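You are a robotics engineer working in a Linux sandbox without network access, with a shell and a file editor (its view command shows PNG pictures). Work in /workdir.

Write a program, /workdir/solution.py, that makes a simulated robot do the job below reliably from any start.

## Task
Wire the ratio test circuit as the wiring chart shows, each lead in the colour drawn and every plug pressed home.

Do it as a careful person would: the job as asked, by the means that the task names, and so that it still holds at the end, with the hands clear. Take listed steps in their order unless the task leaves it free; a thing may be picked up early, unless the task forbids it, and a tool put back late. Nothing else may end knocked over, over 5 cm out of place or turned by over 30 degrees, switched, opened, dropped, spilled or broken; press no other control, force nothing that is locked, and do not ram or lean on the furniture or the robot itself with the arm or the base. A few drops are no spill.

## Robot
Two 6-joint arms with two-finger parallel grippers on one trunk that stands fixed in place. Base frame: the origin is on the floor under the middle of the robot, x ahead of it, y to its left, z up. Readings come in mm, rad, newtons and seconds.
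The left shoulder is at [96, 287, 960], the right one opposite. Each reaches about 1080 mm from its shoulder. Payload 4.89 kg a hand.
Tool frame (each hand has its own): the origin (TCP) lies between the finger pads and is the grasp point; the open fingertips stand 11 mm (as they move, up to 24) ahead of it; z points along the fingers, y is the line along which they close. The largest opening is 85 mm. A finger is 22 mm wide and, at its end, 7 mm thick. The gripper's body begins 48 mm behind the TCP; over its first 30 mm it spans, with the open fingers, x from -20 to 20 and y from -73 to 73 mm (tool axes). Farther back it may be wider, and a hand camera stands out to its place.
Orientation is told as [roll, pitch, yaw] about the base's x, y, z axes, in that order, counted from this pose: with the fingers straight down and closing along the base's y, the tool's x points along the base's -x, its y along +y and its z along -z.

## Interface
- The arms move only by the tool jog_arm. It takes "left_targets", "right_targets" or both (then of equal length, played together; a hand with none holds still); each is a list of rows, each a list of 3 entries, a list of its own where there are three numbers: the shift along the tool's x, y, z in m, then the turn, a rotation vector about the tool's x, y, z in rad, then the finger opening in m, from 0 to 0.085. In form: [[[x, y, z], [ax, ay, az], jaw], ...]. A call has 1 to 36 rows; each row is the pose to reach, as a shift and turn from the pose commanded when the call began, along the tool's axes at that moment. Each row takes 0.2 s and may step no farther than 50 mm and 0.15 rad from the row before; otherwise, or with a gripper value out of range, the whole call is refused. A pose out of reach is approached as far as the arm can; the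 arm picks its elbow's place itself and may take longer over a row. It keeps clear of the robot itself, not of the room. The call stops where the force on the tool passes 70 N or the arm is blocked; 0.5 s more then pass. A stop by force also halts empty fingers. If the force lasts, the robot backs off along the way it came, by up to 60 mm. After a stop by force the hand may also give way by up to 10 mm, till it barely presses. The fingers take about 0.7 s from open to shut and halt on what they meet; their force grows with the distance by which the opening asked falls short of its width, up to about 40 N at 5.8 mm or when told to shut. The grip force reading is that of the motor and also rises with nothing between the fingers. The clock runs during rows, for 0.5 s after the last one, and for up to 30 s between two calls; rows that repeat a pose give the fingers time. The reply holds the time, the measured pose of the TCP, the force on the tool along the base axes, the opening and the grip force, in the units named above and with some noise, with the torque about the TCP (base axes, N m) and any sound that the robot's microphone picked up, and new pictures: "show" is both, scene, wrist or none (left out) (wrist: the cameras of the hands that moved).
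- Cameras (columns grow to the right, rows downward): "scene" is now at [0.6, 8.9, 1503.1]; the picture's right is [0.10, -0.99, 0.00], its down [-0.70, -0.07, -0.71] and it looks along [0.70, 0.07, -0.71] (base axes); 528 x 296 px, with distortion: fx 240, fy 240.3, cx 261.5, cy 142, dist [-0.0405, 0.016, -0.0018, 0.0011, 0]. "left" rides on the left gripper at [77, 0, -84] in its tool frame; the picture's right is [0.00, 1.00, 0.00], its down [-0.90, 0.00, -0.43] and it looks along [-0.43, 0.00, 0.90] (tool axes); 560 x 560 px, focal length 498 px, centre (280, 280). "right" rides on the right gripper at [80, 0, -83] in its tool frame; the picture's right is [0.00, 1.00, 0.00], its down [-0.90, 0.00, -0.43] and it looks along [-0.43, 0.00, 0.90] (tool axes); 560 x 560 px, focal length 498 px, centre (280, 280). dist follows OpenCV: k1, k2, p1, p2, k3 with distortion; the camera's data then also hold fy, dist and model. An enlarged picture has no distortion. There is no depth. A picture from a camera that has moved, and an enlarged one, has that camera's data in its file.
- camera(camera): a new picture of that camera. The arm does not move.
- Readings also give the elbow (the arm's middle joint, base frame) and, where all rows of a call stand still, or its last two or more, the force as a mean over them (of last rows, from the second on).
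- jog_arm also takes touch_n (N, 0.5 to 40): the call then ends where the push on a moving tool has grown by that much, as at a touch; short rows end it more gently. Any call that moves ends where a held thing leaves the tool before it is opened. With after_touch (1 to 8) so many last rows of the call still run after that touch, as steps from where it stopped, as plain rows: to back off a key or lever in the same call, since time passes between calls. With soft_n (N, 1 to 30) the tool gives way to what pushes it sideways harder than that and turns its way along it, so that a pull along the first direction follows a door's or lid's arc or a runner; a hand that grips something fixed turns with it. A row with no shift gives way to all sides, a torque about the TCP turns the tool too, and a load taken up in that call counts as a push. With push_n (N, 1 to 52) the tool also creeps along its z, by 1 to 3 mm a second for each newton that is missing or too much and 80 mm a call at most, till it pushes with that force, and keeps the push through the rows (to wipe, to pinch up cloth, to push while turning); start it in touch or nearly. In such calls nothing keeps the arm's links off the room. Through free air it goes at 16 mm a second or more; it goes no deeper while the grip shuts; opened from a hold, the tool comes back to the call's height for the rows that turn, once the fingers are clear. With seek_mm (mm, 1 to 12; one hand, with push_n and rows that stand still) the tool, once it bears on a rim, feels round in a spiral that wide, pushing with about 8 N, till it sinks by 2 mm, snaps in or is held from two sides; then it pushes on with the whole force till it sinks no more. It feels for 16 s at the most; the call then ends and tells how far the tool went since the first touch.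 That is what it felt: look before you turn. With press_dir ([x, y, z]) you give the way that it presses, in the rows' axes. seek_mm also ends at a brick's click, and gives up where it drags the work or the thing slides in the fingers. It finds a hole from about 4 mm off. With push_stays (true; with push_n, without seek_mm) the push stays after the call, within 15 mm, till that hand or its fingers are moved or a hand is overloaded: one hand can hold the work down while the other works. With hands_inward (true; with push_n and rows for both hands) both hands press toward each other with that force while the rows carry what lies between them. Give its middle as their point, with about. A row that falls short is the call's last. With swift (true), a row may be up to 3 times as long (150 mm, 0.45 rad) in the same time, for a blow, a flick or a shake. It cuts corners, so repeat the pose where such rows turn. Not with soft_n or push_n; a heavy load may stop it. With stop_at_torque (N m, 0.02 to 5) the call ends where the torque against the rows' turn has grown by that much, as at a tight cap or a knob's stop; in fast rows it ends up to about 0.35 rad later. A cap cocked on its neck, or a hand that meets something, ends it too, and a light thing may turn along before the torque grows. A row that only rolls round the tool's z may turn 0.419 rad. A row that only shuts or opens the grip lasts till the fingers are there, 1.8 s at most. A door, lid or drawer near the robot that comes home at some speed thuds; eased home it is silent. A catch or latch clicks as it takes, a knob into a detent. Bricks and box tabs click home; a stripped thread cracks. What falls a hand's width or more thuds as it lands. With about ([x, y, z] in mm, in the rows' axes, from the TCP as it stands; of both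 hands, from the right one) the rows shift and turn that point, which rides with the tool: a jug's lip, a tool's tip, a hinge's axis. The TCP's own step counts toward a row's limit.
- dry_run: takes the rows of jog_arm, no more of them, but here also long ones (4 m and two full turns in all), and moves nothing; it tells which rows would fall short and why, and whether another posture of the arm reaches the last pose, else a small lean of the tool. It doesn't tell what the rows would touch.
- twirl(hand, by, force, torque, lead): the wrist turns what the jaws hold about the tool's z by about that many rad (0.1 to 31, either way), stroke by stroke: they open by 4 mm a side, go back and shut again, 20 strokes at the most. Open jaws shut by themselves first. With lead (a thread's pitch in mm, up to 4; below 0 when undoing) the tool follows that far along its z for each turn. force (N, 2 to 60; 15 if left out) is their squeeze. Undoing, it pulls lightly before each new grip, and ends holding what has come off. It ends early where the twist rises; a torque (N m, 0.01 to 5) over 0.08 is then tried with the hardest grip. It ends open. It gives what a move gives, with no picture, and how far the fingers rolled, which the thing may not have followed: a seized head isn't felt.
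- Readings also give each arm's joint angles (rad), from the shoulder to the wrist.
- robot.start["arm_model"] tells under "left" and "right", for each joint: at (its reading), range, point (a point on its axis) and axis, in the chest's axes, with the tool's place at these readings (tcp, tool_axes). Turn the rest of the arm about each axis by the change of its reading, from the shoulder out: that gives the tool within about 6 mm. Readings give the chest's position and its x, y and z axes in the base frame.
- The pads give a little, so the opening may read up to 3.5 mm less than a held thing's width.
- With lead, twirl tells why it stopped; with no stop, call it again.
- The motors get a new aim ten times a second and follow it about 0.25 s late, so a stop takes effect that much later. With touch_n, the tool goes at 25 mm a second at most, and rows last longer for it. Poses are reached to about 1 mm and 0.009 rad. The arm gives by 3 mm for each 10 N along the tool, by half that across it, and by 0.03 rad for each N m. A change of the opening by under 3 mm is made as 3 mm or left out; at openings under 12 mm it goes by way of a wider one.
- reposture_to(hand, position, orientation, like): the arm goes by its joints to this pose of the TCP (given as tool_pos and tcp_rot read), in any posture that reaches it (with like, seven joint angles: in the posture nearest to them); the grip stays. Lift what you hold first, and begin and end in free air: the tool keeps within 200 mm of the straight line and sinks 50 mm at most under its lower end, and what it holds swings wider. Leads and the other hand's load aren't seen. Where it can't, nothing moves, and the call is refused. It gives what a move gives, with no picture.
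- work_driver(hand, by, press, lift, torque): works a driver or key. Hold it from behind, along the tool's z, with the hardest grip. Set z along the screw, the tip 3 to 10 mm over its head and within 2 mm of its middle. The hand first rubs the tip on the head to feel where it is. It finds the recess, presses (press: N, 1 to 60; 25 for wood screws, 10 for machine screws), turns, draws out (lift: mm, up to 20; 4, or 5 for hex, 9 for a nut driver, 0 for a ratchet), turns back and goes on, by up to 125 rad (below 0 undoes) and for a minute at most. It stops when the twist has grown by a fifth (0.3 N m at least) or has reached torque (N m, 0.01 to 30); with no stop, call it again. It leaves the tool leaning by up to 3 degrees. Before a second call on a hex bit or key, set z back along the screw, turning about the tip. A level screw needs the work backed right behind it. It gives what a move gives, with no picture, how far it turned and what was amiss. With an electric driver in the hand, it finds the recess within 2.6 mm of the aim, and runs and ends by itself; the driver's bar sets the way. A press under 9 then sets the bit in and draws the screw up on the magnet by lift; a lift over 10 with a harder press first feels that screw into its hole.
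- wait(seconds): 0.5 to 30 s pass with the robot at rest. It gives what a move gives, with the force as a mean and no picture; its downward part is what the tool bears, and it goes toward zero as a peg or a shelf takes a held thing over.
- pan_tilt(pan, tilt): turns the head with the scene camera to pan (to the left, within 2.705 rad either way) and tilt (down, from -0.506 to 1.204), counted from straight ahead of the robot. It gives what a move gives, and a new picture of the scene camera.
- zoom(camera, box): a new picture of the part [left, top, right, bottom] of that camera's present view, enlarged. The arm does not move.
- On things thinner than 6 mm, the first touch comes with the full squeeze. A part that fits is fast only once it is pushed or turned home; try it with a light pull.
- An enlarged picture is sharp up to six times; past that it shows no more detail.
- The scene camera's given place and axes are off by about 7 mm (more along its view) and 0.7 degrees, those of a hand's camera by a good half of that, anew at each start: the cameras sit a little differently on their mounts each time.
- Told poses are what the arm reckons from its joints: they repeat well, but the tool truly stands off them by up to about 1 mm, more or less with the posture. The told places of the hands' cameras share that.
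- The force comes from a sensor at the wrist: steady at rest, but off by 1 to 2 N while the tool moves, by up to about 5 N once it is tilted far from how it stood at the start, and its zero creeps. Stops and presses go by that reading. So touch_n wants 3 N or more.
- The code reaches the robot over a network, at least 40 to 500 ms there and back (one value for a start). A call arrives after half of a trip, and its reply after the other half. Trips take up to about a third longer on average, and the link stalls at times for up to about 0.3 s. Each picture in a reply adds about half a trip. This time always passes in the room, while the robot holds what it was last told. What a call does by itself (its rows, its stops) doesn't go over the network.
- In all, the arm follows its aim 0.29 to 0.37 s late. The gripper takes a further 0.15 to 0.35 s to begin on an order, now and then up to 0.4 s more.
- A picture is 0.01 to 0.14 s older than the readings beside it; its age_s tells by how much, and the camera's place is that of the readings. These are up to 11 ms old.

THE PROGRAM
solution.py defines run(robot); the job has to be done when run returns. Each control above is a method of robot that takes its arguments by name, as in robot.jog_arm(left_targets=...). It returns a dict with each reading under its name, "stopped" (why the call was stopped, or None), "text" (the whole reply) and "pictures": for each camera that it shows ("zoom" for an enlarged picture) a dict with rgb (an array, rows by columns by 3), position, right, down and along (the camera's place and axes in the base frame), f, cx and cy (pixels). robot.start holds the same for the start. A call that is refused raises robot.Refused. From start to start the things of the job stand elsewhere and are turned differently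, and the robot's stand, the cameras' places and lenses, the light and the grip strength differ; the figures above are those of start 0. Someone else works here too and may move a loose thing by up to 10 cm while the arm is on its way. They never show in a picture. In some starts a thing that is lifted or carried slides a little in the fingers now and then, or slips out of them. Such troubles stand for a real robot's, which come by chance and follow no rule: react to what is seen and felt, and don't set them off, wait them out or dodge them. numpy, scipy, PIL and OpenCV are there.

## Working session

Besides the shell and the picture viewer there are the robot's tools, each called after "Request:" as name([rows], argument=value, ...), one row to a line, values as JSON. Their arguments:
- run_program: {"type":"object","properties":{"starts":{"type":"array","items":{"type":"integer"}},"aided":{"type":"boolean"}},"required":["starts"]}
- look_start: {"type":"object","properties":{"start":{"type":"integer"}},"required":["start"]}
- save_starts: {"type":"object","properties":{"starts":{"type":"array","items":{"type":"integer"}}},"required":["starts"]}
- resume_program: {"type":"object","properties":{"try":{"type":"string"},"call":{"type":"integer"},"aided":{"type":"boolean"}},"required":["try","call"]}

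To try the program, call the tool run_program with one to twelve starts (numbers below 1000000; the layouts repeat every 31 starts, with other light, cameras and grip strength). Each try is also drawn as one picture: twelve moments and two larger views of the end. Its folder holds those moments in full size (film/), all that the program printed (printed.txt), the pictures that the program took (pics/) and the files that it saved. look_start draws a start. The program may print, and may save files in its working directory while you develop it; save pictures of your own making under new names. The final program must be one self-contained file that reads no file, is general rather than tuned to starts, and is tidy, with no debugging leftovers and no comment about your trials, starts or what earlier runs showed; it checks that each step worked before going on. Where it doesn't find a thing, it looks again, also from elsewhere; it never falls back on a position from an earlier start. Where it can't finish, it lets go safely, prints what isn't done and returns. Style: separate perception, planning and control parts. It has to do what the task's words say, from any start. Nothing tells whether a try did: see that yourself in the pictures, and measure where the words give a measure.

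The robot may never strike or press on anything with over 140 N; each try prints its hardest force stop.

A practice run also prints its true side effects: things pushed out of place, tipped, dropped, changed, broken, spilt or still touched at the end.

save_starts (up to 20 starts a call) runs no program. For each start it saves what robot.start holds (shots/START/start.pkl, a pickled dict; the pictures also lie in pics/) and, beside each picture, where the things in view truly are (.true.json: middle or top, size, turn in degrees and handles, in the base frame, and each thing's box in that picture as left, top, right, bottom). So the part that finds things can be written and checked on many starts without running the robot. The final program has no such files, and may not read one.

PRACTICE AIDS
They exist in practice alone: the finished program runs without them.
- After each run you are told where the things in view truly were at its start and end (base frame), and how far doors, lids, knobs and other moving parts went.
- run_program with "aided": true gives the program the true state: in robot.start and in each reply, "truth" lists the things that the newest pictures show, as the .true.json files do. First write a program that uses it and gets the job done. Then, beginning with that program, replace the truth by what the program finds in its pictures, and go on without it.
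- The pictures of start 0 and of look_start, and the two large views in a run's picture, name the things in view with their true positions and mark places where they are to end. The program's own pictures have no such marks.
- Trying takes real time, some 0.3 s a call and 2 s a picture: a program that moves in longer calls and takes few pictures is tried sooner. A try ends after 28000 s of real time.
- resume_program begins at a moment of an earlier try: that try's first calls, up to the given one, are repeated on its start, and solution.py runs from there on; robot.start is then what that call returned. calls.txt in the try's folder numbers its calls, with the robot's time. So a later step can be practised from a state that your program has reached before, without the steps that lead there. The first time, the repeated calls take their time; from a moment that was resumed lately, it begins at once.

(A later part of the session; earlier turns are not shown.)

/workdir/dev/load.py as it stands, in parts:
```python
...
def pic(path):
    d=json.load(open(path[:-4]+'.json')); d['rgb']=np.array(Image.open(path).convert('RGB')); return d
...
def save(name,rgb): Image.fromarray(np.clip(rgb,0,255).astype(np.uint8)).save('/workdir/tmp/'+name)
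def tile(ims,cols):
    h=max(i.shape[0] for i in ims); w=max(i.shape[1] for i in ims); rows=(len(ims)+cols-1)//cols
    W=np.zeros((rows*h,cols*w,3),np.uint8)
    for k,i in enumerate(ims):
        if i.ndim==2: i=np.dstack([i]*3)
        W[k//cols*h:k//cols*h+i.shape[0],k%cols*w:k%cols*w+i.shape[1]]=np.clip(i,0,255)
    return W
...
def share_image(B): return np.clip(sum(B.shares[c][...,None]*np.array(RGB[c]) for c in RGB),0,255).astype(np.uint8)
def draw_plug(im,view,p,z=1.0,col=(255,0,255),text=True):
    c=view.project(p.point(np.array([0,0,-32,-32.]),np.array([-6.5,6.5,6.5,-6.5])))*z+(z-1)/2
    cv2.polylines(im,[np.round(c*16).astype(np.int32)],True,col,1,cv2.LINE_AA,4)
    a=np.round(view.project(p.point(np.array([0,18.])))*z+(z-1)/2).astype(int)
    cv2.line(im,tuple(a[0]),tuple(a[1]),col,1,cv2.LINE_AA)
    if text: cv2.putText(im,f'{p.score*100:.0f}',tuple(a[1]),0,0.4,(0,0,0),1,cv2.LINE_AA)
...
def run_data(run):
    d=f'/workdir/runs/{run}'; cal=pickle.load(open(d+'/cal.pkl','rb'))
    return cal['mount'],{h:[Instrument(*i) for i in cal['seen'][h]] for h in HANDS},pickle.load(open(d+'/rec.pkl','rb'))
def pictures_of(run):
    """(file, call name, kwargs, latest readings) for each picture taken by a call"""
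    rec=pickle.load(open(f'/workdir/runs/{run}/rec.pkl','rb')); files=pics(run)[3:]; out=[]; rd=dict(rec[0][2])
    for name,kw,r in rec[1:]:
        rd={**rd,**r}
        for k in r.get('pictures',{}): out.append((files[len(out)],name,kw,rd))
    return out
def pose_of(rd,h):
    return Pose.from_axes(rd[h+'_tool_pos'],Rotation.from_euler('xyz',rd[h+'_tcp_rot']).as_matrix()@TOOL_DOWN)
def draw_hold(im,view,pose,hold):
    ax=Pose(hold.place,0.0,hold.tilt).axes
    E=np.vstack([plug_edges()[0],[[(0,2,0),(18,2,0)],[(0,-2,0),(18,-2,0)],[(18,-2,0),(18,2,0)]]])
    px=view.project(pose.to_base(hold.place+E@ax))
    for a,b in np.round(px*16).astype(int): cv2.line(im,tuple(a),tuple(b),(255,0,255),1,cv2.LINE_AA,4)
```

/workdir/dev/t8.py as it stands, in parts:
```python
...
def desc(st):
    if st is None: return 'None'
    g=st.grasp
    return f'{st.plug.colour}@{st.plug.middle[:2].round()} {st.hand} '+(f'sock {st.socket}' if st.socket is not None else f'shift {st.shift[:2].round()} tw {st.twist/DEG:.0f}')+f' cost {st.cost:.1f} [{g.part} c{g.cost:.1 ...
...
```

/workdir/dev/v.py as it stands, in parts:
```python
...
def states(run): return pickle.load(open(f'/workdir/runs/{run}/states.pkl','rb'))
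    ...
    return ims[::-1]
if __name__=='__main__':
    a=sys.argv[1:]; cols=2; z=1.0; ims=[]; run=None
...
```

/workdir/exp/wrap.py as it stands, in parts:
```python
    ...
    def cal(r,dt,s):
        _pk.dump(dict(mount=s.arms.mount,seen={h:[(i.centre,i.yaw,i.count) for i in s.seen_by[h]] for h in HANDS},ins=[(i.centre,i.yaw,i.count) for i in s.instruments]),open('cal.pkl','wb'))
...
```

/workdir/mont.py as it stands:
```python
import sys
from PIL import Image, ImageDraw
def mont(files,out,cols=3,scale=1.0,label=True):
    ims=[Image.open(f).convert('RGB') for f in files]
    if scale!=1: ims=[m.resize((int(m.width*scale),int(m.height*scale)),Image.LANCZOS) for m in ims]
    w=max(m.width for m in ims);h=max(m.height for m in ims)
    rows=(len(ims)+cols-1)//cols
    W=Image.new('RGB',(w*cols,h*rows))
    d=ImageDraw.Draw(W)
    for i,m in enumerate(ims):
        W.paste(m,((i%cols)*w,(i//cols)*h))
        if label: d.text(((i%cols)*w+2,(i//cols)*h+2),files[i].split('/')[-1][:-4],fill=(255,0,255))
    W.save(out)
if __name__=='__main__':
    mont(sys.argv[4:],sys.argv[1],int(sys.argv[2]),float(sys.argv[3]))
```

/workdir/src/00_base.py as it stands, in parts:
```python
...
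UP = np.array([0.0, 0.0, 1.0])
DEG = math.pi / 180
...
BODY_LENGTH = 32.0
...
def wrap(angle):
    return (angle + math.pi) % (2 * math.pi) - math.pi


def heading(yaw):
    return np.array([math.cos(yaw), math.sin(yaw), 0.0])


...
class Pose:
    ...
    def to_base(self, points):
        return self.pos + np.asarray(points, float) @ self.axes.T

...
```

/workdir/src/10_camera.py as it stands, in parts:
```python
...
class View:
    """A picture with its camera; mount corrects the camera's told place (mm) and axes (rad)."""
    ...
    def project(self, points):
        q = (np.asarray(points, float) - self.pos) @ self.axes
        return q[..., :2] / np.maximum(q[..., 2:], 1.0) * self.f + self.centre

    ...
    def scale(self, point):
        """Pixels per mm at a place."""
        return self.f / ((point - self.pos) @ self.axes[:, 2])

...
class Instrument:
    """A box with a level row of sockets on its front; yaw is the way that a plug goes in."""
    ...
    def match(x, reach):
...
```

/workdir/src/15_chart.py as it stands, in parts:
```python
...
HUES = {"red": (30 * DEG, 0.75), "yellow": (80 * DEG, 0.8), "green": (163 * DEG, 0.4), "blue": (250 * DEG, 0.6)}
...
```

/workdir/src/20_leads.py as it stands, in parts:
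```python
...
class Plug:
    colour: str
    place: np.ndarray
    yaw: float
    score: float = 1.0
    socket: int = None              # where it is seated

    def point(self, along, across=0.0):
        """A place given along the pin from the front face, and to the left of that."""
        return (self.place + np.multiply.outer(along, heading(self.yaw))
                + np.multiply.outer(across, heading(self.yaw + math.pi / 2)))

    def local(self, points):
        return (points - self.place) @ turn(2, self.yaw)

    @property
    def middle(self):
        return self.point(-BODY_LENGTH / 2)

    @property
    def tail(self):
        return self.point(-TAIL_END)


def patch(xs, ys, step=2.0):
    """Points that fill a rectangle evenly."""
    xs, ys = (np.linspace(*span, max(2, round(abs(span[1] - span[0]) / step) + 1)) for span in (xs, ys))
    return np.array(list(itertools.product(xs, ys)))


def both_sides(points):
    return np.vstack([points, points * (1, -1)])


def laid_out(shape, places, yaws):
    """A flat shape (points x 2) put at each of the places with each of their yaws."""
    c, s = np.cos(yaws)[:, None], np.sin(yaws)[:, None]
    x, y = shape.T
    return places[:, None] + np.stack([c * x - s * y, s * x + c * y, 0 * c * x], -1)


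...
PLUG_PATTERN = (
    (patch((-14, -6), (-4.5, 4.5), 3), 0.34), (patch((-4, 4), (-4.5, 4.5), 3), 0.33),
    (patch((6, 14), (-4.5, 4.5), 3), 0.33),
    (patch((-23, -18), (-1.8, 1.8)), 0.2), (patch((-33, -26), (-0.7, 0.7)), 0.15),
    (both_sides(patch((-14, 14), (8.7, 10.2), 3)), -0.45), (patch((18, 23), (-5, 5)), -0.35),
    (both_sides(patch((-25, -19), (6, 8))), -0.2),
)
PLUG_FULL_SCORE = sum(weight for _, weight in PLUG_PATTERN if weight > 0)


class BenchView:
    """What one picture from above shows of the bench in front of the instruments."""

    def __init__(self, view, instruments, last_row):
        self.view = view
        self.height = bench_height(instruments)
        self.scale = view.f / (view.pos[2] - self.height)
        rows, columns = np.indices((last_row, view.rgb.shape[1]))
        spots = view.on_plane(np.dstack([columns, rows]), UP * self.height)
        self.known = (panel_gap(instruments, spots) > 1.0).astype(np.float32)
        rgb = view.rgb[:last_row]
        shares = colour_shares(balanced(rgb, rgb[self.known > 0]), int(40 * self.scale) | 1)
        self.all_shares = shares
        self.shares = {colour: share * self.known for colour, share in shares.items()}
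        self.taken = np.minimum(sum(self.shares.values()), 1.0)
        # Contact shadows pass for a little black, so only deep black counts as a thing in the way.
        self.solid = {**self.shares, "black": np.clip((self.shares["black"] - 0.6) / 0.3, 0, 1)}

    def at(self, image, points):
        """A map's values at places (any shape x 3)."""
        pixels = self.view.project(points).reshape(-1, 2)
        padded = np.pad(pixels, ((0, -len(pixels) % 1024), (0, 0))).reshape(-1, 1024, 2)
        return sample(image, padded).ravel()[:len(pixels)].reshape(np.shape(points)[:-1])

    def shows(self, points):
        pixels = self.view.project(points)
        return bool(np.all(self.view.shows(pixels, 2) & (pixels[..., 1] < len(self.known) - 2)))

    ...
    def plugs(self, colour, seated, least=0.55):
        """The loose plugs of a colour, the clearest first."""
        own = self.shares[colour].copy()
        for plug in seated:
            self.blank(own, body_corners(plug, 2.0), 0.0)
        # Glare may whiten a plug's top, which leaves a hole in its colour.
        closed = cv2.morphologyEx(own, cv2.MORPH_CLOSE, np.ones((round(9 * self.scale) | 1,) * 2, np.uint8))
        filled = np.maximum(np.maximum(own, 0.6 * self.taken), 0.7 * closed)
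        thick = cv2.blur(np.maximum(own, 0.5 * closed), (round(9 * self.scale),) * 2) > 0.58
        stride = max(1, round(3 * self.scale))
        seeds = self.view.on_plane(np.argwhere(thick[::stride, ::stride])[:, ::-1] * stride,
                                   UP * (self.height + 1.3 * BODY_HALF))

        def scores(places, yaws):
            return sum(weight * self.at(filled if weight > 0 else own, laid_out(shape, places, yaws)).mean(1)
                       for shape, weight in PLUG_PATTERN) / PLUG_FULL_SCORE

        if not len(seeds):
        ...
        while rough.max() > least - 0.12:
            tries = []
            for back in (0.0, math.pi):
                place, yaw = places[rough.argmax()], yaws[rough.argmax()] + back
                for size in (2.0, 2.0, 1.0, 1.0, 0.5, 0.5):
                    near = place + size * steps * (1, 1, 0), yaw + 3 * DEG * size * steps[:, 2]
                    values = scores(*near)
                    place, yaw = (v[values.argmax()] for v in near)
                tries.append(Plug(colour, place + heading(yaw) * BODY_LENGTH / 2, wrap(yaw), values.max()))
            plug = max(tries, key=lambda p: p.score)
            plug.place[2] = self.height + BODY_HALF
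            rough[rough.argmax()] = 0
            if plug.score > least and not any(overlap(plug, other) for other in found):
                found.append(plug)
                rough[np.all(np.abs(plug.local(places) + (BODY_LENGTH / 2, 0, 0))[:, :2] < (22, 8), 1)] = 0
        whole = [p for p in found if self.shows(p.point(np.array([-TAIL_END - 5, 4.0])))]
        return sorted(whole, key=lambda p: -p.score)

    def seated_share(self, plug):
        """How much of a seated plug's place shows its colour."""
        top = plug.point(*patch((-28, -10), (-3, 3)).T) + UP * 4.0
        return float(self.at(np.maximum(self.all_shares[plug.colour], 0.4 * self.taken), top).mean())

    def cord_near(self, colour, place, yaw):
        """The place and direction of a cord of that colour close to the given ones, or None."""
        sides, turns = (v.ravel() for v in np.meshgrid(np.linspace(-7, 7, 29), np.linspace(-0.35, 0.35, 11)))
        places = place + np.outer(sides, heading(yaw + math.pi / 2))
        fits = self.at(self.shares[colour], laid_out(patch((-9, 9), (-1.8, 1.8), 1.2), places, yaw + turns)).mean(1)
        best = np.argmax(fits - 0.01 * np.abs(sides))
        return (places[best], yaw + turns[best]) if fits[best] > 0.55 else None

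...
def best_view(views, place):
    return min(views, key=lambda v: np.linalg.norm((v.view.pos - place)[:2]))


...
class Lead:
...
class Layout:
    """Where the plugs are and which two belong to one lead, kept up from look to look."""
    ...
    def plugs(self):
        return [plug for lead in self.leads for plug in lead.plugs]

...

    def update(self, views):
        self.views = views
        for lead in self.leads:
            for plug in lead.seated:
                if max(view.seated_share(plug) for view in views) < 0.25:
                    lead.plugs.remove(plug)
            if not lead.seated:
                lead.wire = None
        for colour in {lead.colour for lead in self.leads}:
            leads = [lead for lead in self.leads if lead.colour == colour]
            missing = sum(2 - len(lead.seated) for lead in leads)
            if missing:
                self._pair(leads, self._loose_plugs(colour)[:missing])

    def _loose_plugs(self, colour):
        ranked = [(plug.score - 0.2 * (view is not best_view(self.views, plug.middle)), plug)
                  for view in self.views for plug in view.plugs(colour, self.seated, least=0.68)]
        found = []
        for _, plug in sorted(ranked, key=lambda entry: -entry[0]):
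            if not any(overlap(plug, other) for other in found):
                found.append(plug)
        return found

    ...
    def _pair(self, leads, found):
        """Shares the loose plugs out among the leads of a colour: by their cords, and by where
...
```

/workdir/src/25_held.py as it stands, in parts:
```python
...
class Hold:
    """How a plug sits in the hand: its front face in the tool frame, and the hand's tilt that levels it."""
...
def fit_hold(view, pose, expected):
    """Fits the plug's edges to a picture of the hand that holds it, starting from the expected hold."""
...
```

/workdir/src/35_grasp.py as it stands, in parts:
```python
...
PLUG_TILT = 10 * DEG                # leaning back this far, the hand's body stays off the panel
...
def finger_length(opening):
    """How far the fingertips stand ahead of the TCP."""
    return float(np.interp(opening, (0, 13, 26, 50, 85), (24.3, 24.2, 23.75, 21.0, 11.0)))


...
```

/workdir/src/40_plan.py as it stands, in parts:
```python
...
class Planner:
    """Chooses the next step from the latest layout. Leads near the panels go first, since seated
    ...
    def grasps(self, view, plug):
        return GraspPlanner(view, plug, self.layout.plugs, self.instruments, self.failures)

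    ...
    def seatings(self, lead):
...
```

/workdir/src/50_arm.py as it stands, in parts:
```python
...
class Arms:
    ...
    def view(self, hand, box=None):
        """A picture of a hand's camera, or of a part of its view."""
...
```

View /workdir/tmp/v.png

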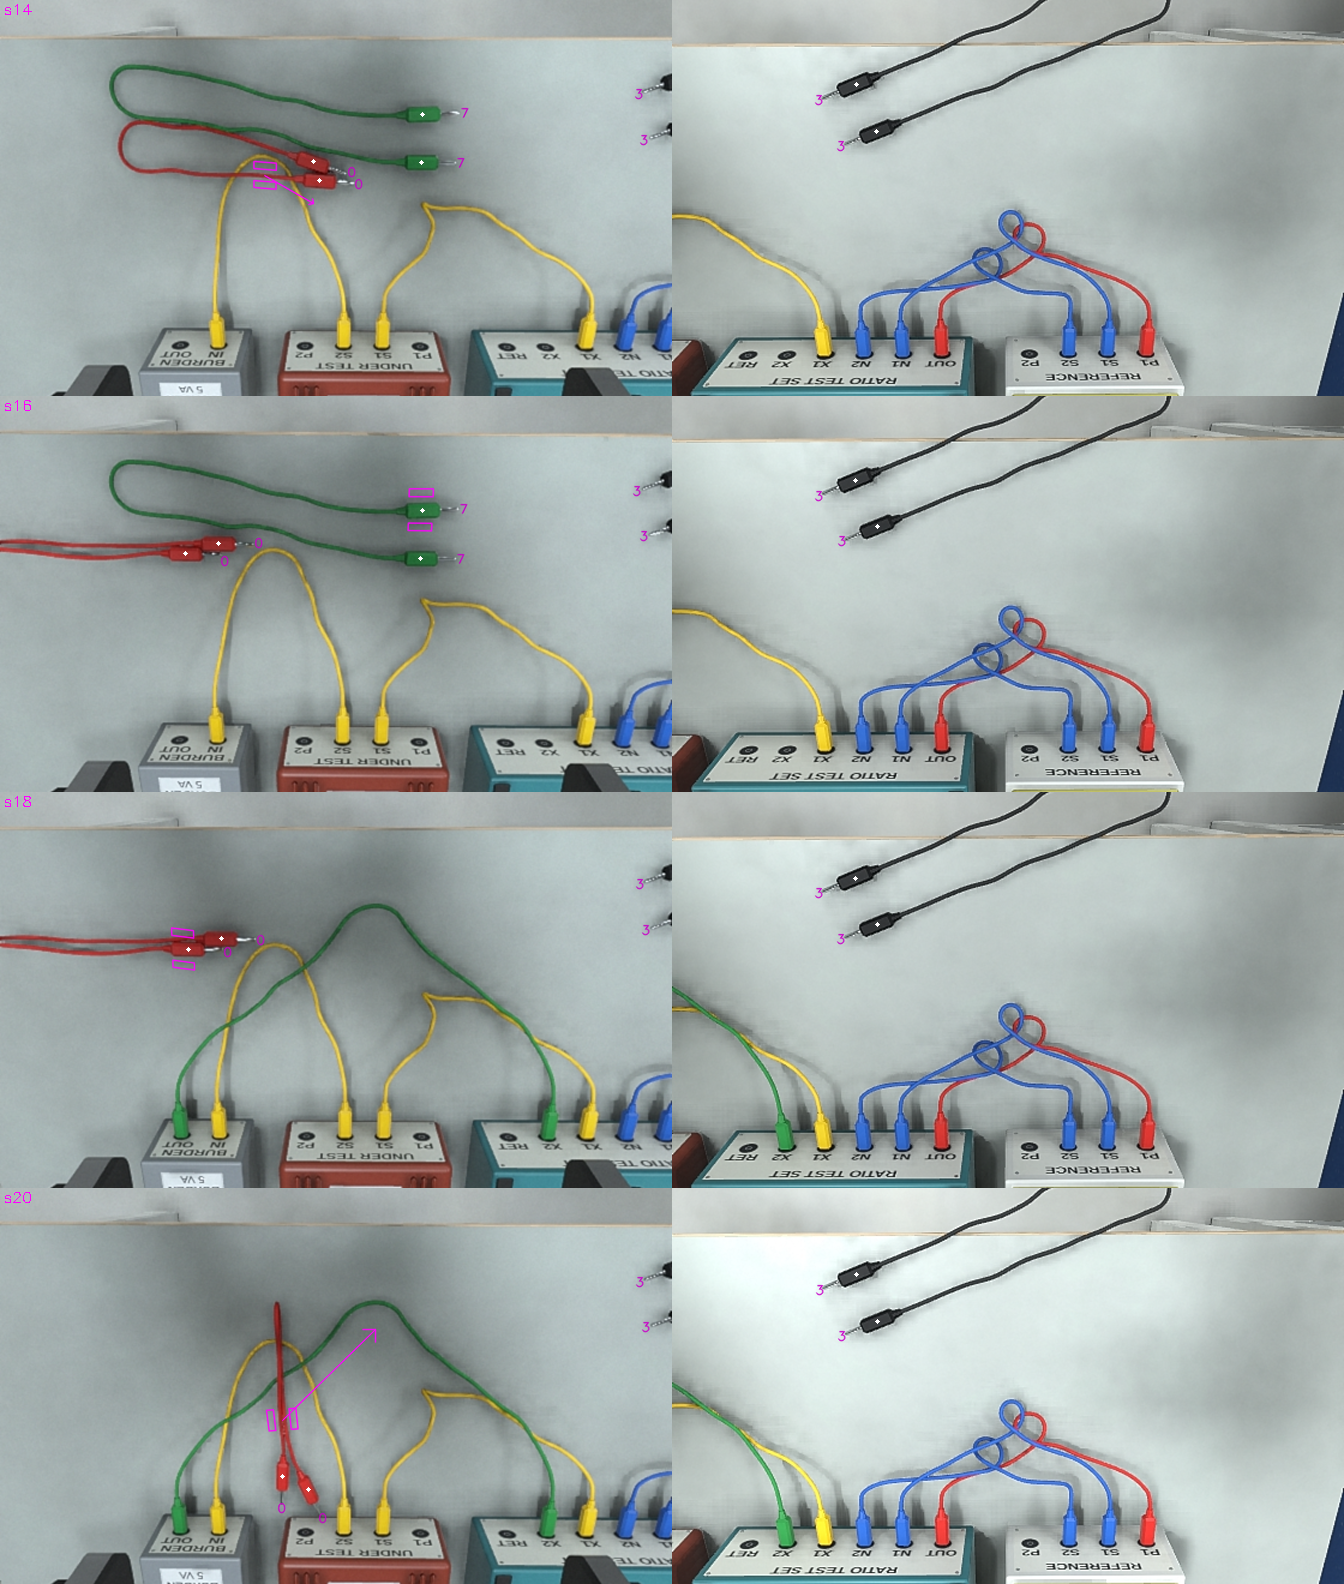

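```bash
cd /workdir/dev && cat > rp.py <<'EOF'
"""offline replay of a recorded run's decisions"""
from v import *
from t8 import W, desc
def bench_views(run,count):
    mount,seen,rec=run_data(run); out=[]
    for f,name,kw,rd in count:
        h=kw['camera']; v=View(pic(f),mount[h]); tip=pose_of(rd,h).to_base([11.0,0,finger_length(rd[h+'_opening'])])
        out.append(BenchView(v,seen[h],int(v.project(tip)[1])-8))
    return out
def instruments_of(run): return [Instrument(*i) for i in pickle.load(open(f'/workdir/runs/{run}/cal.pkl','rb'))['ins']]
def restore(L,S):
    L.leads=[Lead(c,[Plug(c,pl.copy(),yaw,sc,so) for pl,yaw,sc,so in ps],next((x for x in W if x.sockets==w),None)) for c,ps,w in S['leads']]
    L.lengths=dict(S['lengths']); L.certainty=dict(S['certainty'])
def setup(run,k,redo=False):
    S=states(run)[k]; P=pictures_of(run); L=Layout(W); restore(L,S)
    L.views=bench_views(run,P[S['pic']-2:S['pic']])
    if redo: L.update(L.views)
    Pn=Planner(L,instruments_of(run)); Pn.failures=list(S['failures']); Pn.depth=S['depth']
    return L,Pn,P
EOF
cat > t9.py <<'EOF'
from rp import *
L,Pn,P=setup('009_start0',18)
lead=L.leads[0]
for p in lead.loose:
    g=Pn.grasps(best_view(L.views,p.middle),p); print(p.middle,p.yaw/DEG,p.score,g.covered)
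print([desc(s) for s in Pn.seatings(lead)])
for n in (86,89):
    B=bench_views('009_start0',P[n-1:n])[0]
    print([(p.middle,round(p.yaw/DEG),round(p.score,2)) for p in B.plugs('red',L.seated,0.4)])
save('v.png',tile([share_image(B),share_image(L.views[1])],2))
EOF
python3 t9.py
```

```text
[ 667.17 -229.27  746.09] 88.49999999999999 0.9130326 []
[ 677.49 -261.72  746.09] 85.49999999999997 0.7333924 []
['red@[ 677. -262.] right sock 9 cost 11.1 [body c3.8 x-21 arc0 o24 t10 r0 y85 z29 sl0]', 'red@[ 677. -262.] right sock 13 cost 6.8 [body c3.8 x-21 arc0 o24 t10 r0 y85 z29 sl0]']
[(array([ 666.98, -229.59,  746.09]), 90, np.float32(0.88)), (array([ 674.78, -348.82,  746.09]), 84, np.float32(0.77)), (array([ 674.73, -312.66,  746.09]), -84, np.float32(0.72)), (array([ 672.7 , -277.63,  746.09]), -78, np.float32(0.65)), (array([ 676.5 , -256.98,  746.09]), -63, np.float32(0.55))]
[(array([ 667.18, -229.68,  746.09]), 88, np.float32(0.88)), (array([ 674.04, -357.58,  746.09]), 82, np.float32(0.82)), (array([ 674.98, -312.84,  746.09]), -84, np.float32(0.72)), (array([ 675.63, -262.75,  746.09]), 79, np.float32(0.69))]
```

View /workdir/tmp/v.png

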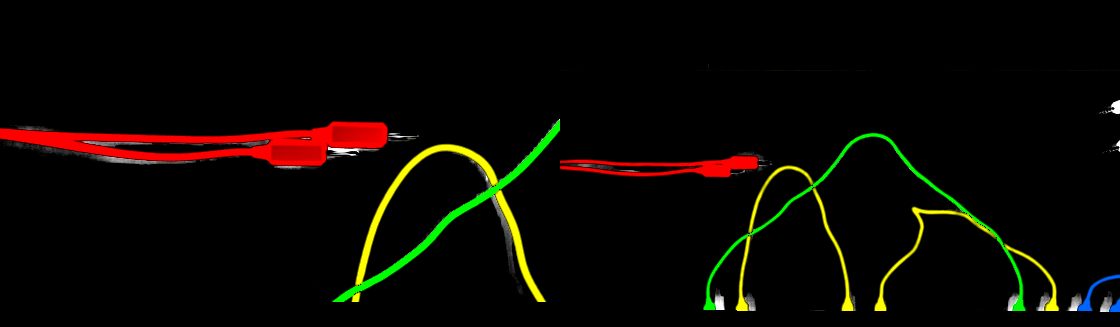

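```bash
cd /workdir/dev && cat > t10.py <<'EOF'
from rp import *
import re
def holds(run):
    P=pictures_of(run); mount,seen,rec=run_data(run); out=[]
    for line in open(f'/workdir/runs/{run}/log.txt'):
        m=re.match(r'\[\d+ t\d+ p(\d+)\]\s+hold \[(.*?)\] tilt (\S+) cl (\S+) exp \[(.*?)\]',line)
        if m:
            n=int(m[1]); f,name,kw,rd=P[n-1]; h=kw['camera']
            out.append((n,View(pic(f),mount[h]),pose_of(rd,h),Hold(np.array(m[5].split(),float),PLUG_TILT),float(m[4])))
    return out
if __name__=='__main__':
    ims=[]
    for run in sys.argv[2:]:
        for n,v,pose,exp,cl in holds(run):
            if cl<float(sys.argv[1]):
                H=fit_hold(v,pose,exp); im=v.rgb.copy(); draw_hold(im,v,pose,H); print(run,n,H.place,round(H.tilt/DEG,1),round(H.clarity,2),im.shape)
                h,w=im.shape[:2]; im=im[int(.15*h):int(.95*h),int(.3*w):int(.7*w)].copy(); cv2.putText(im,f'{run[9:]} p{n} {H.clarity:.2f}',(3,14),0,0.5,(255,0,255),1); ims.append(im)
    save('v.png',tile(ims,6))
EOF
python3 t10.py 0.66 009_start0 009_start3
```

```text
009_start0 39 [-20.57  -0.6   26.53] 9.6 0.62 (560, 560, 3)
009_start0 54 [-15.49  -0.63  11.  ] 3.1 0.51 (560, 560, 3)
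009_start0 90 [-22.3    2.15  26.15] 11.5 0.51 (560, 560, 3)
009_start3 56 [-24.08  -0.25  27.19] 9.6 0.65 (560, 560, 3)
009_start3 67 [-17.9   -0.52  26.38] 13.0 0.56 (560, 560, 3)
009_start3 71 [-16.86  -0.37  22.26] 10.5 0.62 (560, 560, 3)
```

View /workdir/tmp/v.png

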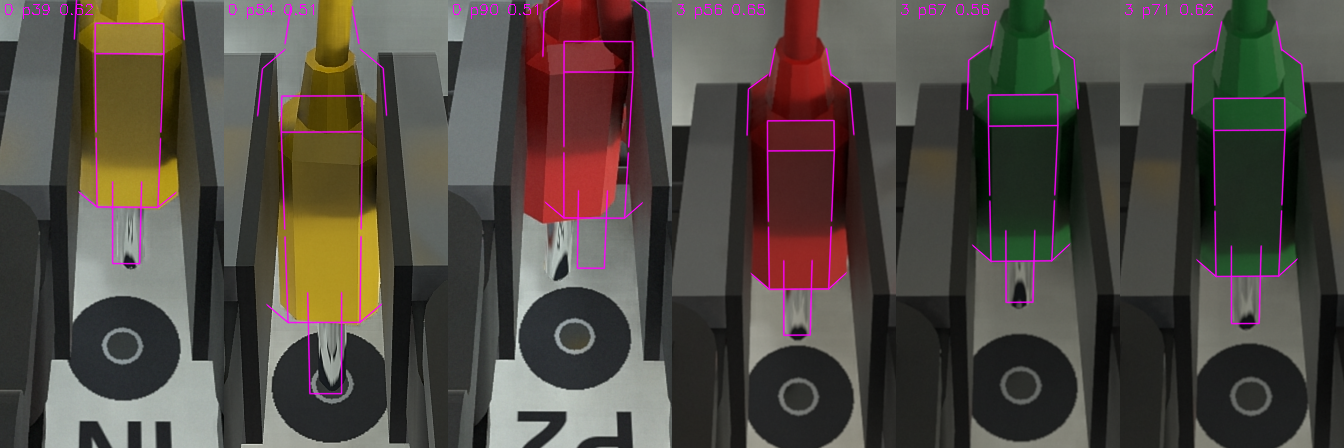

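```bash
cd /workdir && python3 - <<'EOF'
import re
p='src/20_leads.py'; s=open(p).read()
s=s.replace('''PLUG_FULL_SCORE = sum(weight for _, weight in PLUG_PATTERN if weight > 0)
''','''PLUG_FULL_SCORE = sum(weight for _, weight in PLUG_PATTERN if weight > 0)
# Two cords side by side may be as wide as a plug, but lack its closed rim.
PLUG_RIM = (patch((-13, 13), (4.3, 5.0)), patch((-13, 13), (-5.0, -4.3)),
            patch((13.2, 14.2), (-4, 4), 1), patch((-15.5, -14.5), (-4, 4), 1))
''')
s=s.replace('''        filled = np.maximum(np.maximum(own, 0.6 * self.taken), 0.7 * closed)
''','''        bare = np.maximum(own, 0.7 * np.minimum(sum(self.shares[c] for c in HUES), 1.0))
        filled = np.maximum(np.maximum(own, 0.6 * self.taken), 0.7 * closed)
''')
s=s.replace('''                tries.append(Plug(colour, place + heading(yaw) * BODY_LENGTH / 2, wrap(yaw), values.max()))
''','''                rim = min(self.at(bare, laid_out(shape, place[None], yaw[None])).mean() for shape in PLUG_RIM)
                tries.append(Plug(colour, place + heading(yaw) * BODY_LENGTH / 2, wrap(yaw),
                                  values.max() - 0.6 * max(0.0, 0.85 - rim)))
''')
open(p,'w').write(s)
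EOF
cd dev && cat > t11.py <<'EOF'
from rp import *
import re
ims=[]
for run in sys.argv[1:]:
    SS=states(run); P=pictures_of(run); T=[];F=[]
    for k,S in enumerate(SS):
        L=Layout(W); restore(L,S); loose=[p for p in L.plugs if p.socket is None]
        for n in (S['pic']-1,S['pic'],S['pic']+1):
            if n>len(P) or P[n-1][1]!='camera': continue
            B=bench_views(run,P[n-1:n])[0]
            for c in {p.colour for p in loose}:
                found=B.plugs(c,L.seated,0.4)
                for q in loose:
                    if q.colour!=c or not B.shows(q.point(np.array([-50,10.]))): continue
                    if n<=S['pic'] and abs(B.view.pos[1]-q.middle[1])>260: continue
                    m=[p for p in found if np.linalg.norm(p.middle-q.middle)<6 and abs(wrap(p.yaw-q.yaw))<0.4]
                    T.append((round(float(m[0].score),2) if m else 0,n,c,m[0] if m else q,B.view))
                for p in found:
                    if not any(np.linalg.norm(p.middle-q.middle)<6 and abs(wrap(p.yaw-q.yaw))<0.4 for q in loose): F.append((round(float(p.score),2),n,c,p,B.view))
        T=sorted(T,key=lambda x:x[0])[:9]; F=sorted(F,key=lambda x:-x[0])[:9]
    print(run,'true',[t[:3] for t in T],'false',[t[:3] for t in F])
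    for X in (T,F):
        for sc,n,c,p,v in X+[X[-1]]*(9-len(X)):
            cpx=v.project(p.middle); r=45*v.scale(p.middle); z=75/r
            im=cv2.resize(v.rgb,None,fx=z,fy=z,interpolation=cv2.INTER_CUBIC); draw_plug(im,v,p,z,text=False)
            im=cv2.getRectSubPix(im,(150,150),tuple(map(float,cpx*z))); cv2.putText(im,f'p{n} {sc}',(3,14),0,0.45,(255,0,255),1); ims.append(im)
save('v.png',tile(ims,9))
EOF
time python3 t11.py 009_start0 009_start3
```

```text
009_start0 true [(0, 86, 'red'), (0.67, 38, 'red'), (0.67, 89, 'red'), (0.69, 19, 'blue'), (0.7, 81, 'red'), (0.71, 61, 'blue'), (0.72, 77, 'red'), (0.73, 85, 'red'), (0.74, 26, 'blue')] false [(0.73, 46, 'black'), (0.57, 89, 'red'), (0.51, 68, 'blue'), (0.51, 86, 'red'), (0.5, 52, 'yellow'), (0.49, 40, 'blue'), (0.49, 55, 'blue'), (0.49, 61, 'blue'), (0.49, 66, 'blue')]
009_start3 true [(0.66, 47, 'green'), (0.81, 35, 'red'), (0.83, 55, 'red'), (0.87, 59, 'green'), (0.87, 70, 'green'), (0.89, 54, 'green'), (0.89, 63, 'green'), (0.89, 74, 'black'), (0.91, 18, 'blue')] false [(0.42, 84, 'black'), (0.41, 53, 'red'), (0.41, 76, 'black')]
real	8m11.644s
user	8m7.650s
sys	0m2.770s
```

View /workdir/tmp/v.png

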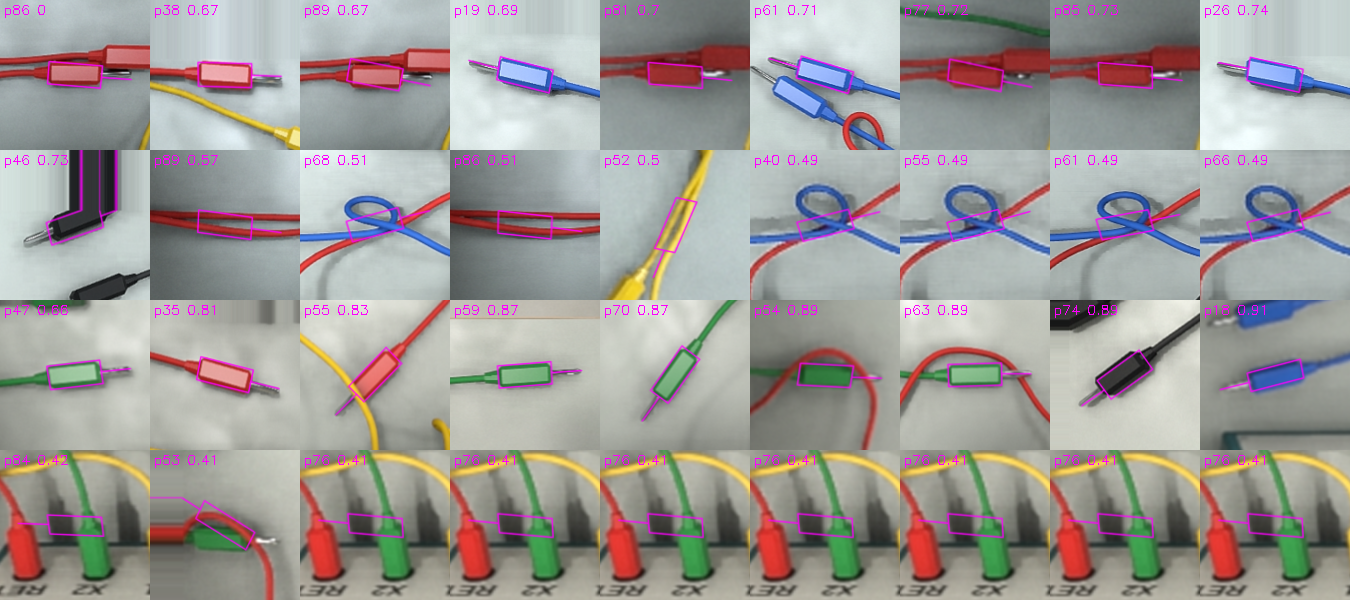

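```bash
cd /workdir && python3 - <<'EOF'
p='src/20_leads.py'; s=open(p).read()
old=s[s.index("        # Glare may whiten a plug's top, which leaves"):s.index("        stride = max(1, round(3 * self.scale))")]
new='''        closed = cv2.morphologyEx(own, cv2.MORPH_CLOSE, np.ones((round(10 * self.scale) | 1,) * 2, np.uint8))
        own = np.maximum(own, closed * self.glare)
        crossed = np.maximum(own, 0.65 * np.minimum(sum(self.shares[c] for c in HUES), 1.0))
        filled = np.maximum(crossed, 0.5 * self.taken)
        thick = cv2.blur(own, (round(9 * self.scale),) * 2) > 0.58
'''
s=s.replace(old,new).replace("self.at(bare, laid_out","self.at(crossed, laid_out")
s=s.replace('''        # Contact shadows pass for''','''        # Glare may whiten a plug's top, which leaves a small hole in its colour.
        _, labels, stats, _ = cv2.connectedComponentsWithStats((self.taken < 0.8).astype(np.uint8), connectivity=4)
        small = (np.hypot(stats[:, 2], stats[:, 3]) < 42 * self.scale) & (stats[:, 4] < 340 * self.scale ** 2)
        self.glare = np.r_[False, small[1:]][labels]
        # Contact shadows pass for''')
open(p,'w').write(s)
EOF
cd dev && cat > t11.py <<'EOF'
from rp import *
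import time
CASES={'009_start0':[19,26,38,40,52,61,68,77,81,85,86,89,92,93,104],'009_start3':[35,47,54,55,63,66,74,84]}
if len(sys.argv)>1: CASES={sys.argv[1]:list(map(int,sys.argv[2:]))}
ims=[]
for run,ns in CASES.items():
    SS=states(run); P=pictures_of(run)
    for n in ns:
        S=[S for S in SS if S['pic']-1<=n][-1]; L=Layout(W); restore(L,S)
        B=bench_views(run,P[n-1:n])[0]; im=B.view.rgb.copy(); t=time.time(); out=[]
        for c in {p.colour for p in L.plugs if p.socket is None}:
            found=B.plugs(c,L.seated,0.5)
            if found: out.append(c[:3]+':'+' '.join(f'{p.score:.2f}' for p in found))
            for p in found: draw_plug(im,B.view,p)
        print(run[4:],n,f'{time.time()-t:.1f}s',*out); ims.append(im[:370])
save('v.png',tile(ims,3))
EOF
time python3 t11.py
```

```text
start0 19 1.9s red:0.91 0.91 blu:1.00
start0 26 0.9s red:1.00 blu:1.00
start0 38 0.2s red:0.87 yel:0.99 0.98
start0 40 1.7s bla:0.98 0.97 yel:0.99 0.98 blu:0.95 0.92
start0 52 2.8s gre:0.99 0.99 red:0.90 0.89 yel:0.88
start0 61 1.4s blu:0.99 0.96 0.62
start0 68 0.7s blu:0.98 0.78
start0 77 0.7s red:0.91 0.70 gre:0.99 0.99
start0 81 0.6s red:0.91 0.69 gre:0.99
start0 85 0.7s red:0.91 0.70
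start0 86 1.3s red:0.91 0.70 0.54
start0 89 1.5s red:0.90 0.72 0.54
start0 92 2.9s red:0.98 0.96
start0 93 2.5s red:0.99
start0 104 0.2s bla:1.00 0.99
start3 35 0.3s red:1.00 yel:1.00 0.97
start3 47 0.6s gre:0.65 bla:0.98 yel:1.00
start3 54 0.3s red:0.97 bla:0.98 0.98 gre:0.99 0.87
start3 55 0.1s red:0.84
start3 63 0.1s gre:0.99
start3 66 0.1s gre:0.98
start3 74 3.0s bla:0.89 blu:1.00 0.99
start3 84 2.2s bla:0.95
real	0m35.445s
user	0m34.900s
sys	0m0.557s
```

```bash
cd /workdir/dev && python3 t11.py 009_start0 61 68 93 >/dev/null && cp ../tmp/v.png ../tmp/a.png && python3 t11.py 009_start3 47 74 55 > /dev/null && cd .. && python3 mont.py tmp/b.png 1 0.85 tmp/a.png tmp/v.png
```

```text
(no output)
```

View /workdir/tmp/b.png

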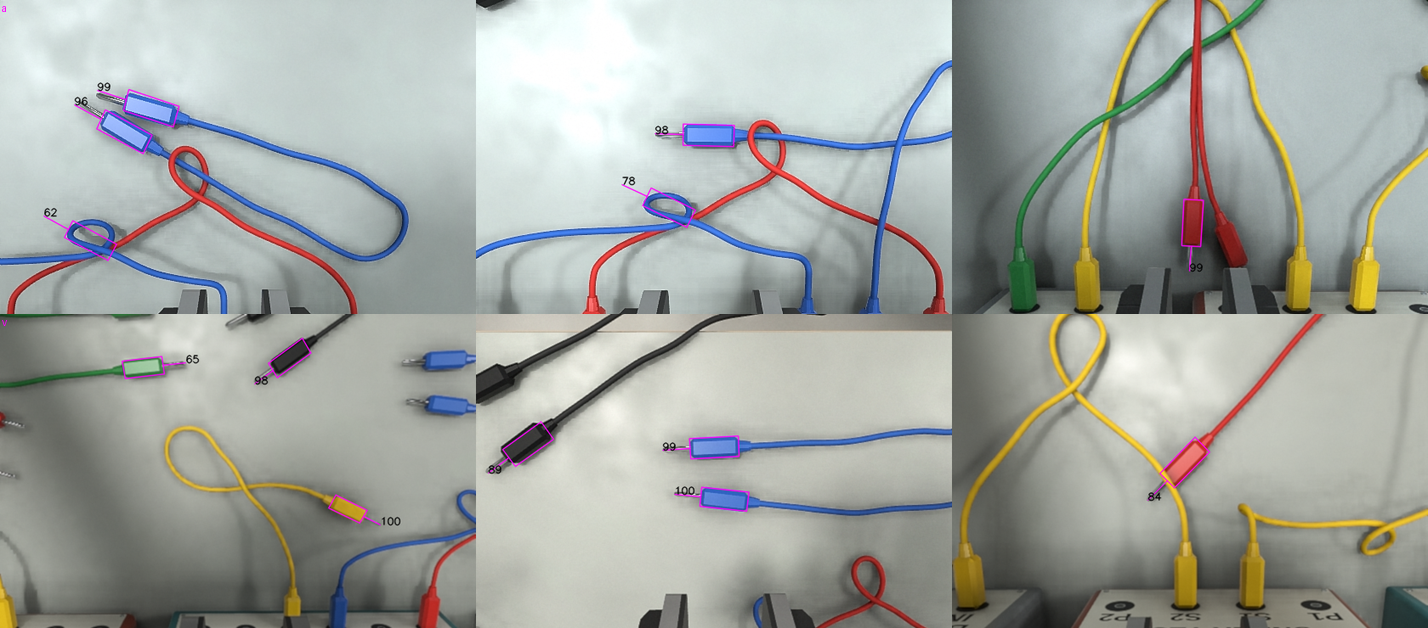

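```bash
cd /workdir && python3 - <<'EOF'
p='src/20_leads.py'; s=open(p).read()
a=s.index("        # Glare may whiten a plug's top, which leaves a small"); b=s.index("        # Contact shadows pass for")
s=s[:a]+s[b:]
s=s.replace('''        closed = cv2.morphologyEx(own, cv2.MORPH_CLOSE, np.ones((round(10 * self.scale) | 1,) * 2, np.uint8))
        own = np.maximum(own, closed * self.glare)
''','''        # Glare leaves only a faint tint on a plug's top, within a rim of full colour.
        closed = cv2.morphologyEx(own, cv2.MORPH_CLOSE, np.ones((round(10 * self.scale) | 1,) * 2, np.uint8))
        own = np.minimum(closed, 3.0 * own + 0.4 * (colour == "black"))
''')
open(p,'w').write(s)
EOF
cd dev && time python3 t11.py
```

```text
start0 19 2.2s red:0.91 0.91 blu:1.00
start0 26 1.1s red:1.00 blu:1.00
start0 38 0.3s yel:1.00 1.00 red:0.87
start0 40 1.6s yel:0.99 0.99 blu:0.93 0.90 bla:0.95 0.94
start0 52 1.9s gre:0.99 0.99 yel:0.87 0.62 0.50 red:0.88 0.86
start0 61 2.0s blu:0.99 0.97
start0 68 1.6s blu:0.98
start0 77 0.9s gre:0.99 0.99 red:0.91 0.74 0.52
start0 81 0.6s gre:0.99 red:0.92 0.74 0.50
start0 85 0.5s red:0.92 0.74 0.53
start0 86 1.2s red:0.93 0.74 0.57 0.50
start0 89 1.3s red:0.93 0.75 0.59 0.52
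start0 92 2.2s red:0.98 0.95 0.63
start0 93 2.9s red:0.99
start0 104 0.2s bla:0.96 0.95
start3 35 0.3s yel:1.00 1.00 red:1.00
start3 47 0.8s gre:0.77 yel:1.00 bla:0.96
start3 54 0.3s gre:0.99 0.87 red:0.97 bla:0.98 0.98
start3 55 0.1s red:0.90
start3 63 0.1s gre:1.00
start3 66 0.1s gre:1.00
start3 74 3.0s blu:1.00 1.00 bla:0.86
start3 84 2.3s bla:0.94
real	0m35.659s
user	0m35.442s
sys	0m0.417s
```

```bash
cd /workdir && python3 - <<'EOF'
p='src/20_leads.py'; s=open(p).read()
s=s.replace('''    socket: int = None              # where it is seated
''','''    socket: int = None              # where it is seated
    home: float = None              # where its rear end showed just after it was pressed home
    proud: float = 0.0              # how far it has come out since
''')
s=s.replace('''    def cord_near(self''','''    def rear_end(self, plug):
        """How far behind its proper place a seated plug's body seems to end; None if that can't be made out."""
        shifts = np.arange(-4.0, 14.0, 0.2)
        flank = both_sides(patch((0, 2), (4.6, 5.4), 0.4))
        places, yaws = plug.point(-BODY_LENGTH - shifts) - UP * 4.0, np.full(len(shifts), plug.yaw)
        inside, outside = (self.at(self.all_shares[plug.colour], laid_out(flank + (ahead, 0), places, yaws))
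                           .reshape(len(shifts), 2, -1).mean(2) for ahead in (0.5, -2.5))
        step = (inside - outside).min(1)
        if step.max() < 0.3:
            return None
        return float(np.average(shifts, weights=np.maximum(step - 0.6 * step.max(), 0)))

    def cord_near(self''')
s=s.replace('''    def update(self, views):
        self.views = views
        for lead in self.leads:
            for plug in lead.seated:
                if max(view.seated_share(plug) for view in views) < 0.25:
                    lead.plugs.remove(plug)
            if not lead.seated:
                lead.wire = None
''','''    def update(self, views, least=0.68):
        """Takes in new pictures; least is the lowest score that passes for a plug."""
        self.views = views
        for lead in self.leads:
            for plug in lead.seated:
                if max(view.seated_share(plug) for view in views) < 0.25:
                    lead.plugs.remove(plug)
                end = best_view(views, plug.place).rear_end(plug)
                if end is not None:
                    plug.home = end if plug.home is None else plug.home
                    plug.proud = end - plug.home
            if not lead.seated:
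                lead.wire = None
''')
s=s.replace("self._pair(leads, self._loose_plugs(colour)[:missing])","self._pair(leads, self._loose_plugs(colour, least)[:missing])")
s=s.replace("def _loose_plugs(self, colour):","def _loose_plugs(self, colour, least):").replace("view.plugs(colour, self.seated, least=0.68)","view.plugs(colour, self.seated, least)")
open(p,'w').write(s)
EOF
cd dev && cat > t12.py <<'EOF'
from rp import *
for run in sys.argv[1:]:
    SS=states(run); P=pictures_of(run); R={}
    for k,S in enumerate(SS+[dict(SS[-1],pic=len(P))]):
        L=Layout(W); restore(L,S); V=bench_views(run,P[S['pic']-2:S['pic']])
        for p in L.seated: R.setdefault((p.socket,p.colour),[]).append(best_view(V,p.place).rear_end(p))
    for k in sorted(R): print(k,' '.join('--' if v is None else f'{v:.1f}' for v in R[k]))
EOF
time python3 t12.py 009_start0 009_start3
```

```text
(0, 'red') -0.4 -2.2 -2.4 -2.5 -2.1 -2.4 -1.7 -1.7 -- -2.5 -1.9 -- -2.5 -2.3 -2.5 -1.8 -2.4 -1.6 -- -2.5 -- -2.2 -2.0 --
(1, 'blue') -- -- -- -- -- -- -- -- -- -- -- -- --
(2, 'blue') -2.2 -2.5 -2.6 -1.6 -2.0 -2.0 -2.2 -1.9 -- -- -1.6 -2.1 -- -- -- -- -- -- -- -- --
(3, 'black') -- --
(4, 'red') -0.9 -1.3 -1.1 -1.1 -1.4 -0.8 -0.8 -0.9 -1.1 -1.0 -1.3 -1.3 -1.2 -1.3 -1.3 -1.1 -1.0 -1.2 -1.2 -0.7 -1.5 -1.1 -0.6
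(5, 'blue') -2.7 -2.1 -2.3 -2.6 -2.1 -2.3 -2.4 -2.4 -2.1 -2.6 -2.2 -1.8
(6, 'blue') -2.3 -2.5 -2.4 -2.5 -1.9 -2.2 -2.1 -1.8 -2.3 -2.5 -2.7 -2.6 -2.1 -2.5 -2.6 -1.6 -2.5 -2.7 -2.1 -2.6 -2.3 -2.0
(7, 'yellow') -- -- 0.3 -- -- -- -- -- -- -- -- -- -- -- 0.5 -- -- 0.8
(8, 'green') -- -- -- -- -- -- -- -- --
(9, 'red') -- -0.0 -0.4 --
(11, 'yellow') -0.3 -0.3 -0.1 -0.5 -0.5 -0.3 0.2 0.2 -0.2 0.0 -0.0 -0.6 -0.2 0.1 0.7
(12, 'yellow') -0.4 -0.9 -0.7 -0.8 -0.2 -0.1 -0.2 0.1 0.4 0.3 0.1 0.2 0.4 0.5 -0.1 0.2 0.1 -0.5 0.5
(13, 'red') -1.1 -1.0 -0.4
(14, 'yellow') -1.2 -0.9 -0.9 -0.9 -1.1 -1.5 -1.4 -1.2 -1.5 -1.4 -1.3 -1.0 -0.8 -1.4 -1.2 -1.3 -0.3 -1.4 -1.3 -0.7
(15, 'green') -1.5 -1.0 -0.8 -1.3 -0.8 -1.5 -1.0 -1.0
(0, 'red') -2.8 -3.2 -3.2 -3.1 -2.8 -3.0 -3.0 -3.1 -3.1 -2.8 -2.9 -3.2 -2.9 -2.9 -2.9 -2.7 -3.0 -3.1
(1, 'blue') -- -- -- --
(2, 'blue') -3.0 -2.9 -3.0 -2.9 -3.2 -3.1 -3.0 -2.8 -3.1 -3.1 -2.9 -2.3 -- -- --
(3, 'black') -- --
(4, 'red') -3.1 -3.2 -3.3 -3.1 -3.2 -3.1 -3.3 -3.3 -3.2 -3.1 -3.2 -3.1 -2.9 -3.2 -3.1 -3.3 -3.3
(5, 'blue') -2.8 -3.0 -2.9
(6, 'blue') -- -3.2 -3.1 -3.0 -3.0 -2.9 -3.0 -3.3 -2.9 -2.9 -2.8 -2.8 -2.9 -2.9 -3.2 -3.2
(7, 'yellow') -- -- -- -- -- -- -- -- -- -- -- --
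(8, 'green') -2.2 -2.0 -2.1 -2.0 -1.7 -2.3 -- -2.1
(9, 'red') -2.4 -2.4 -1.4 -1.1 -- -- -- -- -- --
(11, 'yellow') -- -- -- -- -- -- -- -- -- -- --
(12, 'yellow') -- -1.9 -- -- -- -- -- -- -1.5 -- -- -- --
(13, 'red') -- -- -1.0 -2.0 -1.5 -1.6 -1.7 -1.5 -1.2
(14, 'yellow') -2.1 -2.2 -1.9 -1.5 -1.9 -2.1 -2.1 -2.1 -- -- -1.6 -1.6 -1.5 -1.4
(15, 'green') -1.9 -2.0 -2.1 -1.9 -2.0
real	0m15.600s
user	0m15.027s
sys	0m0.673s
```

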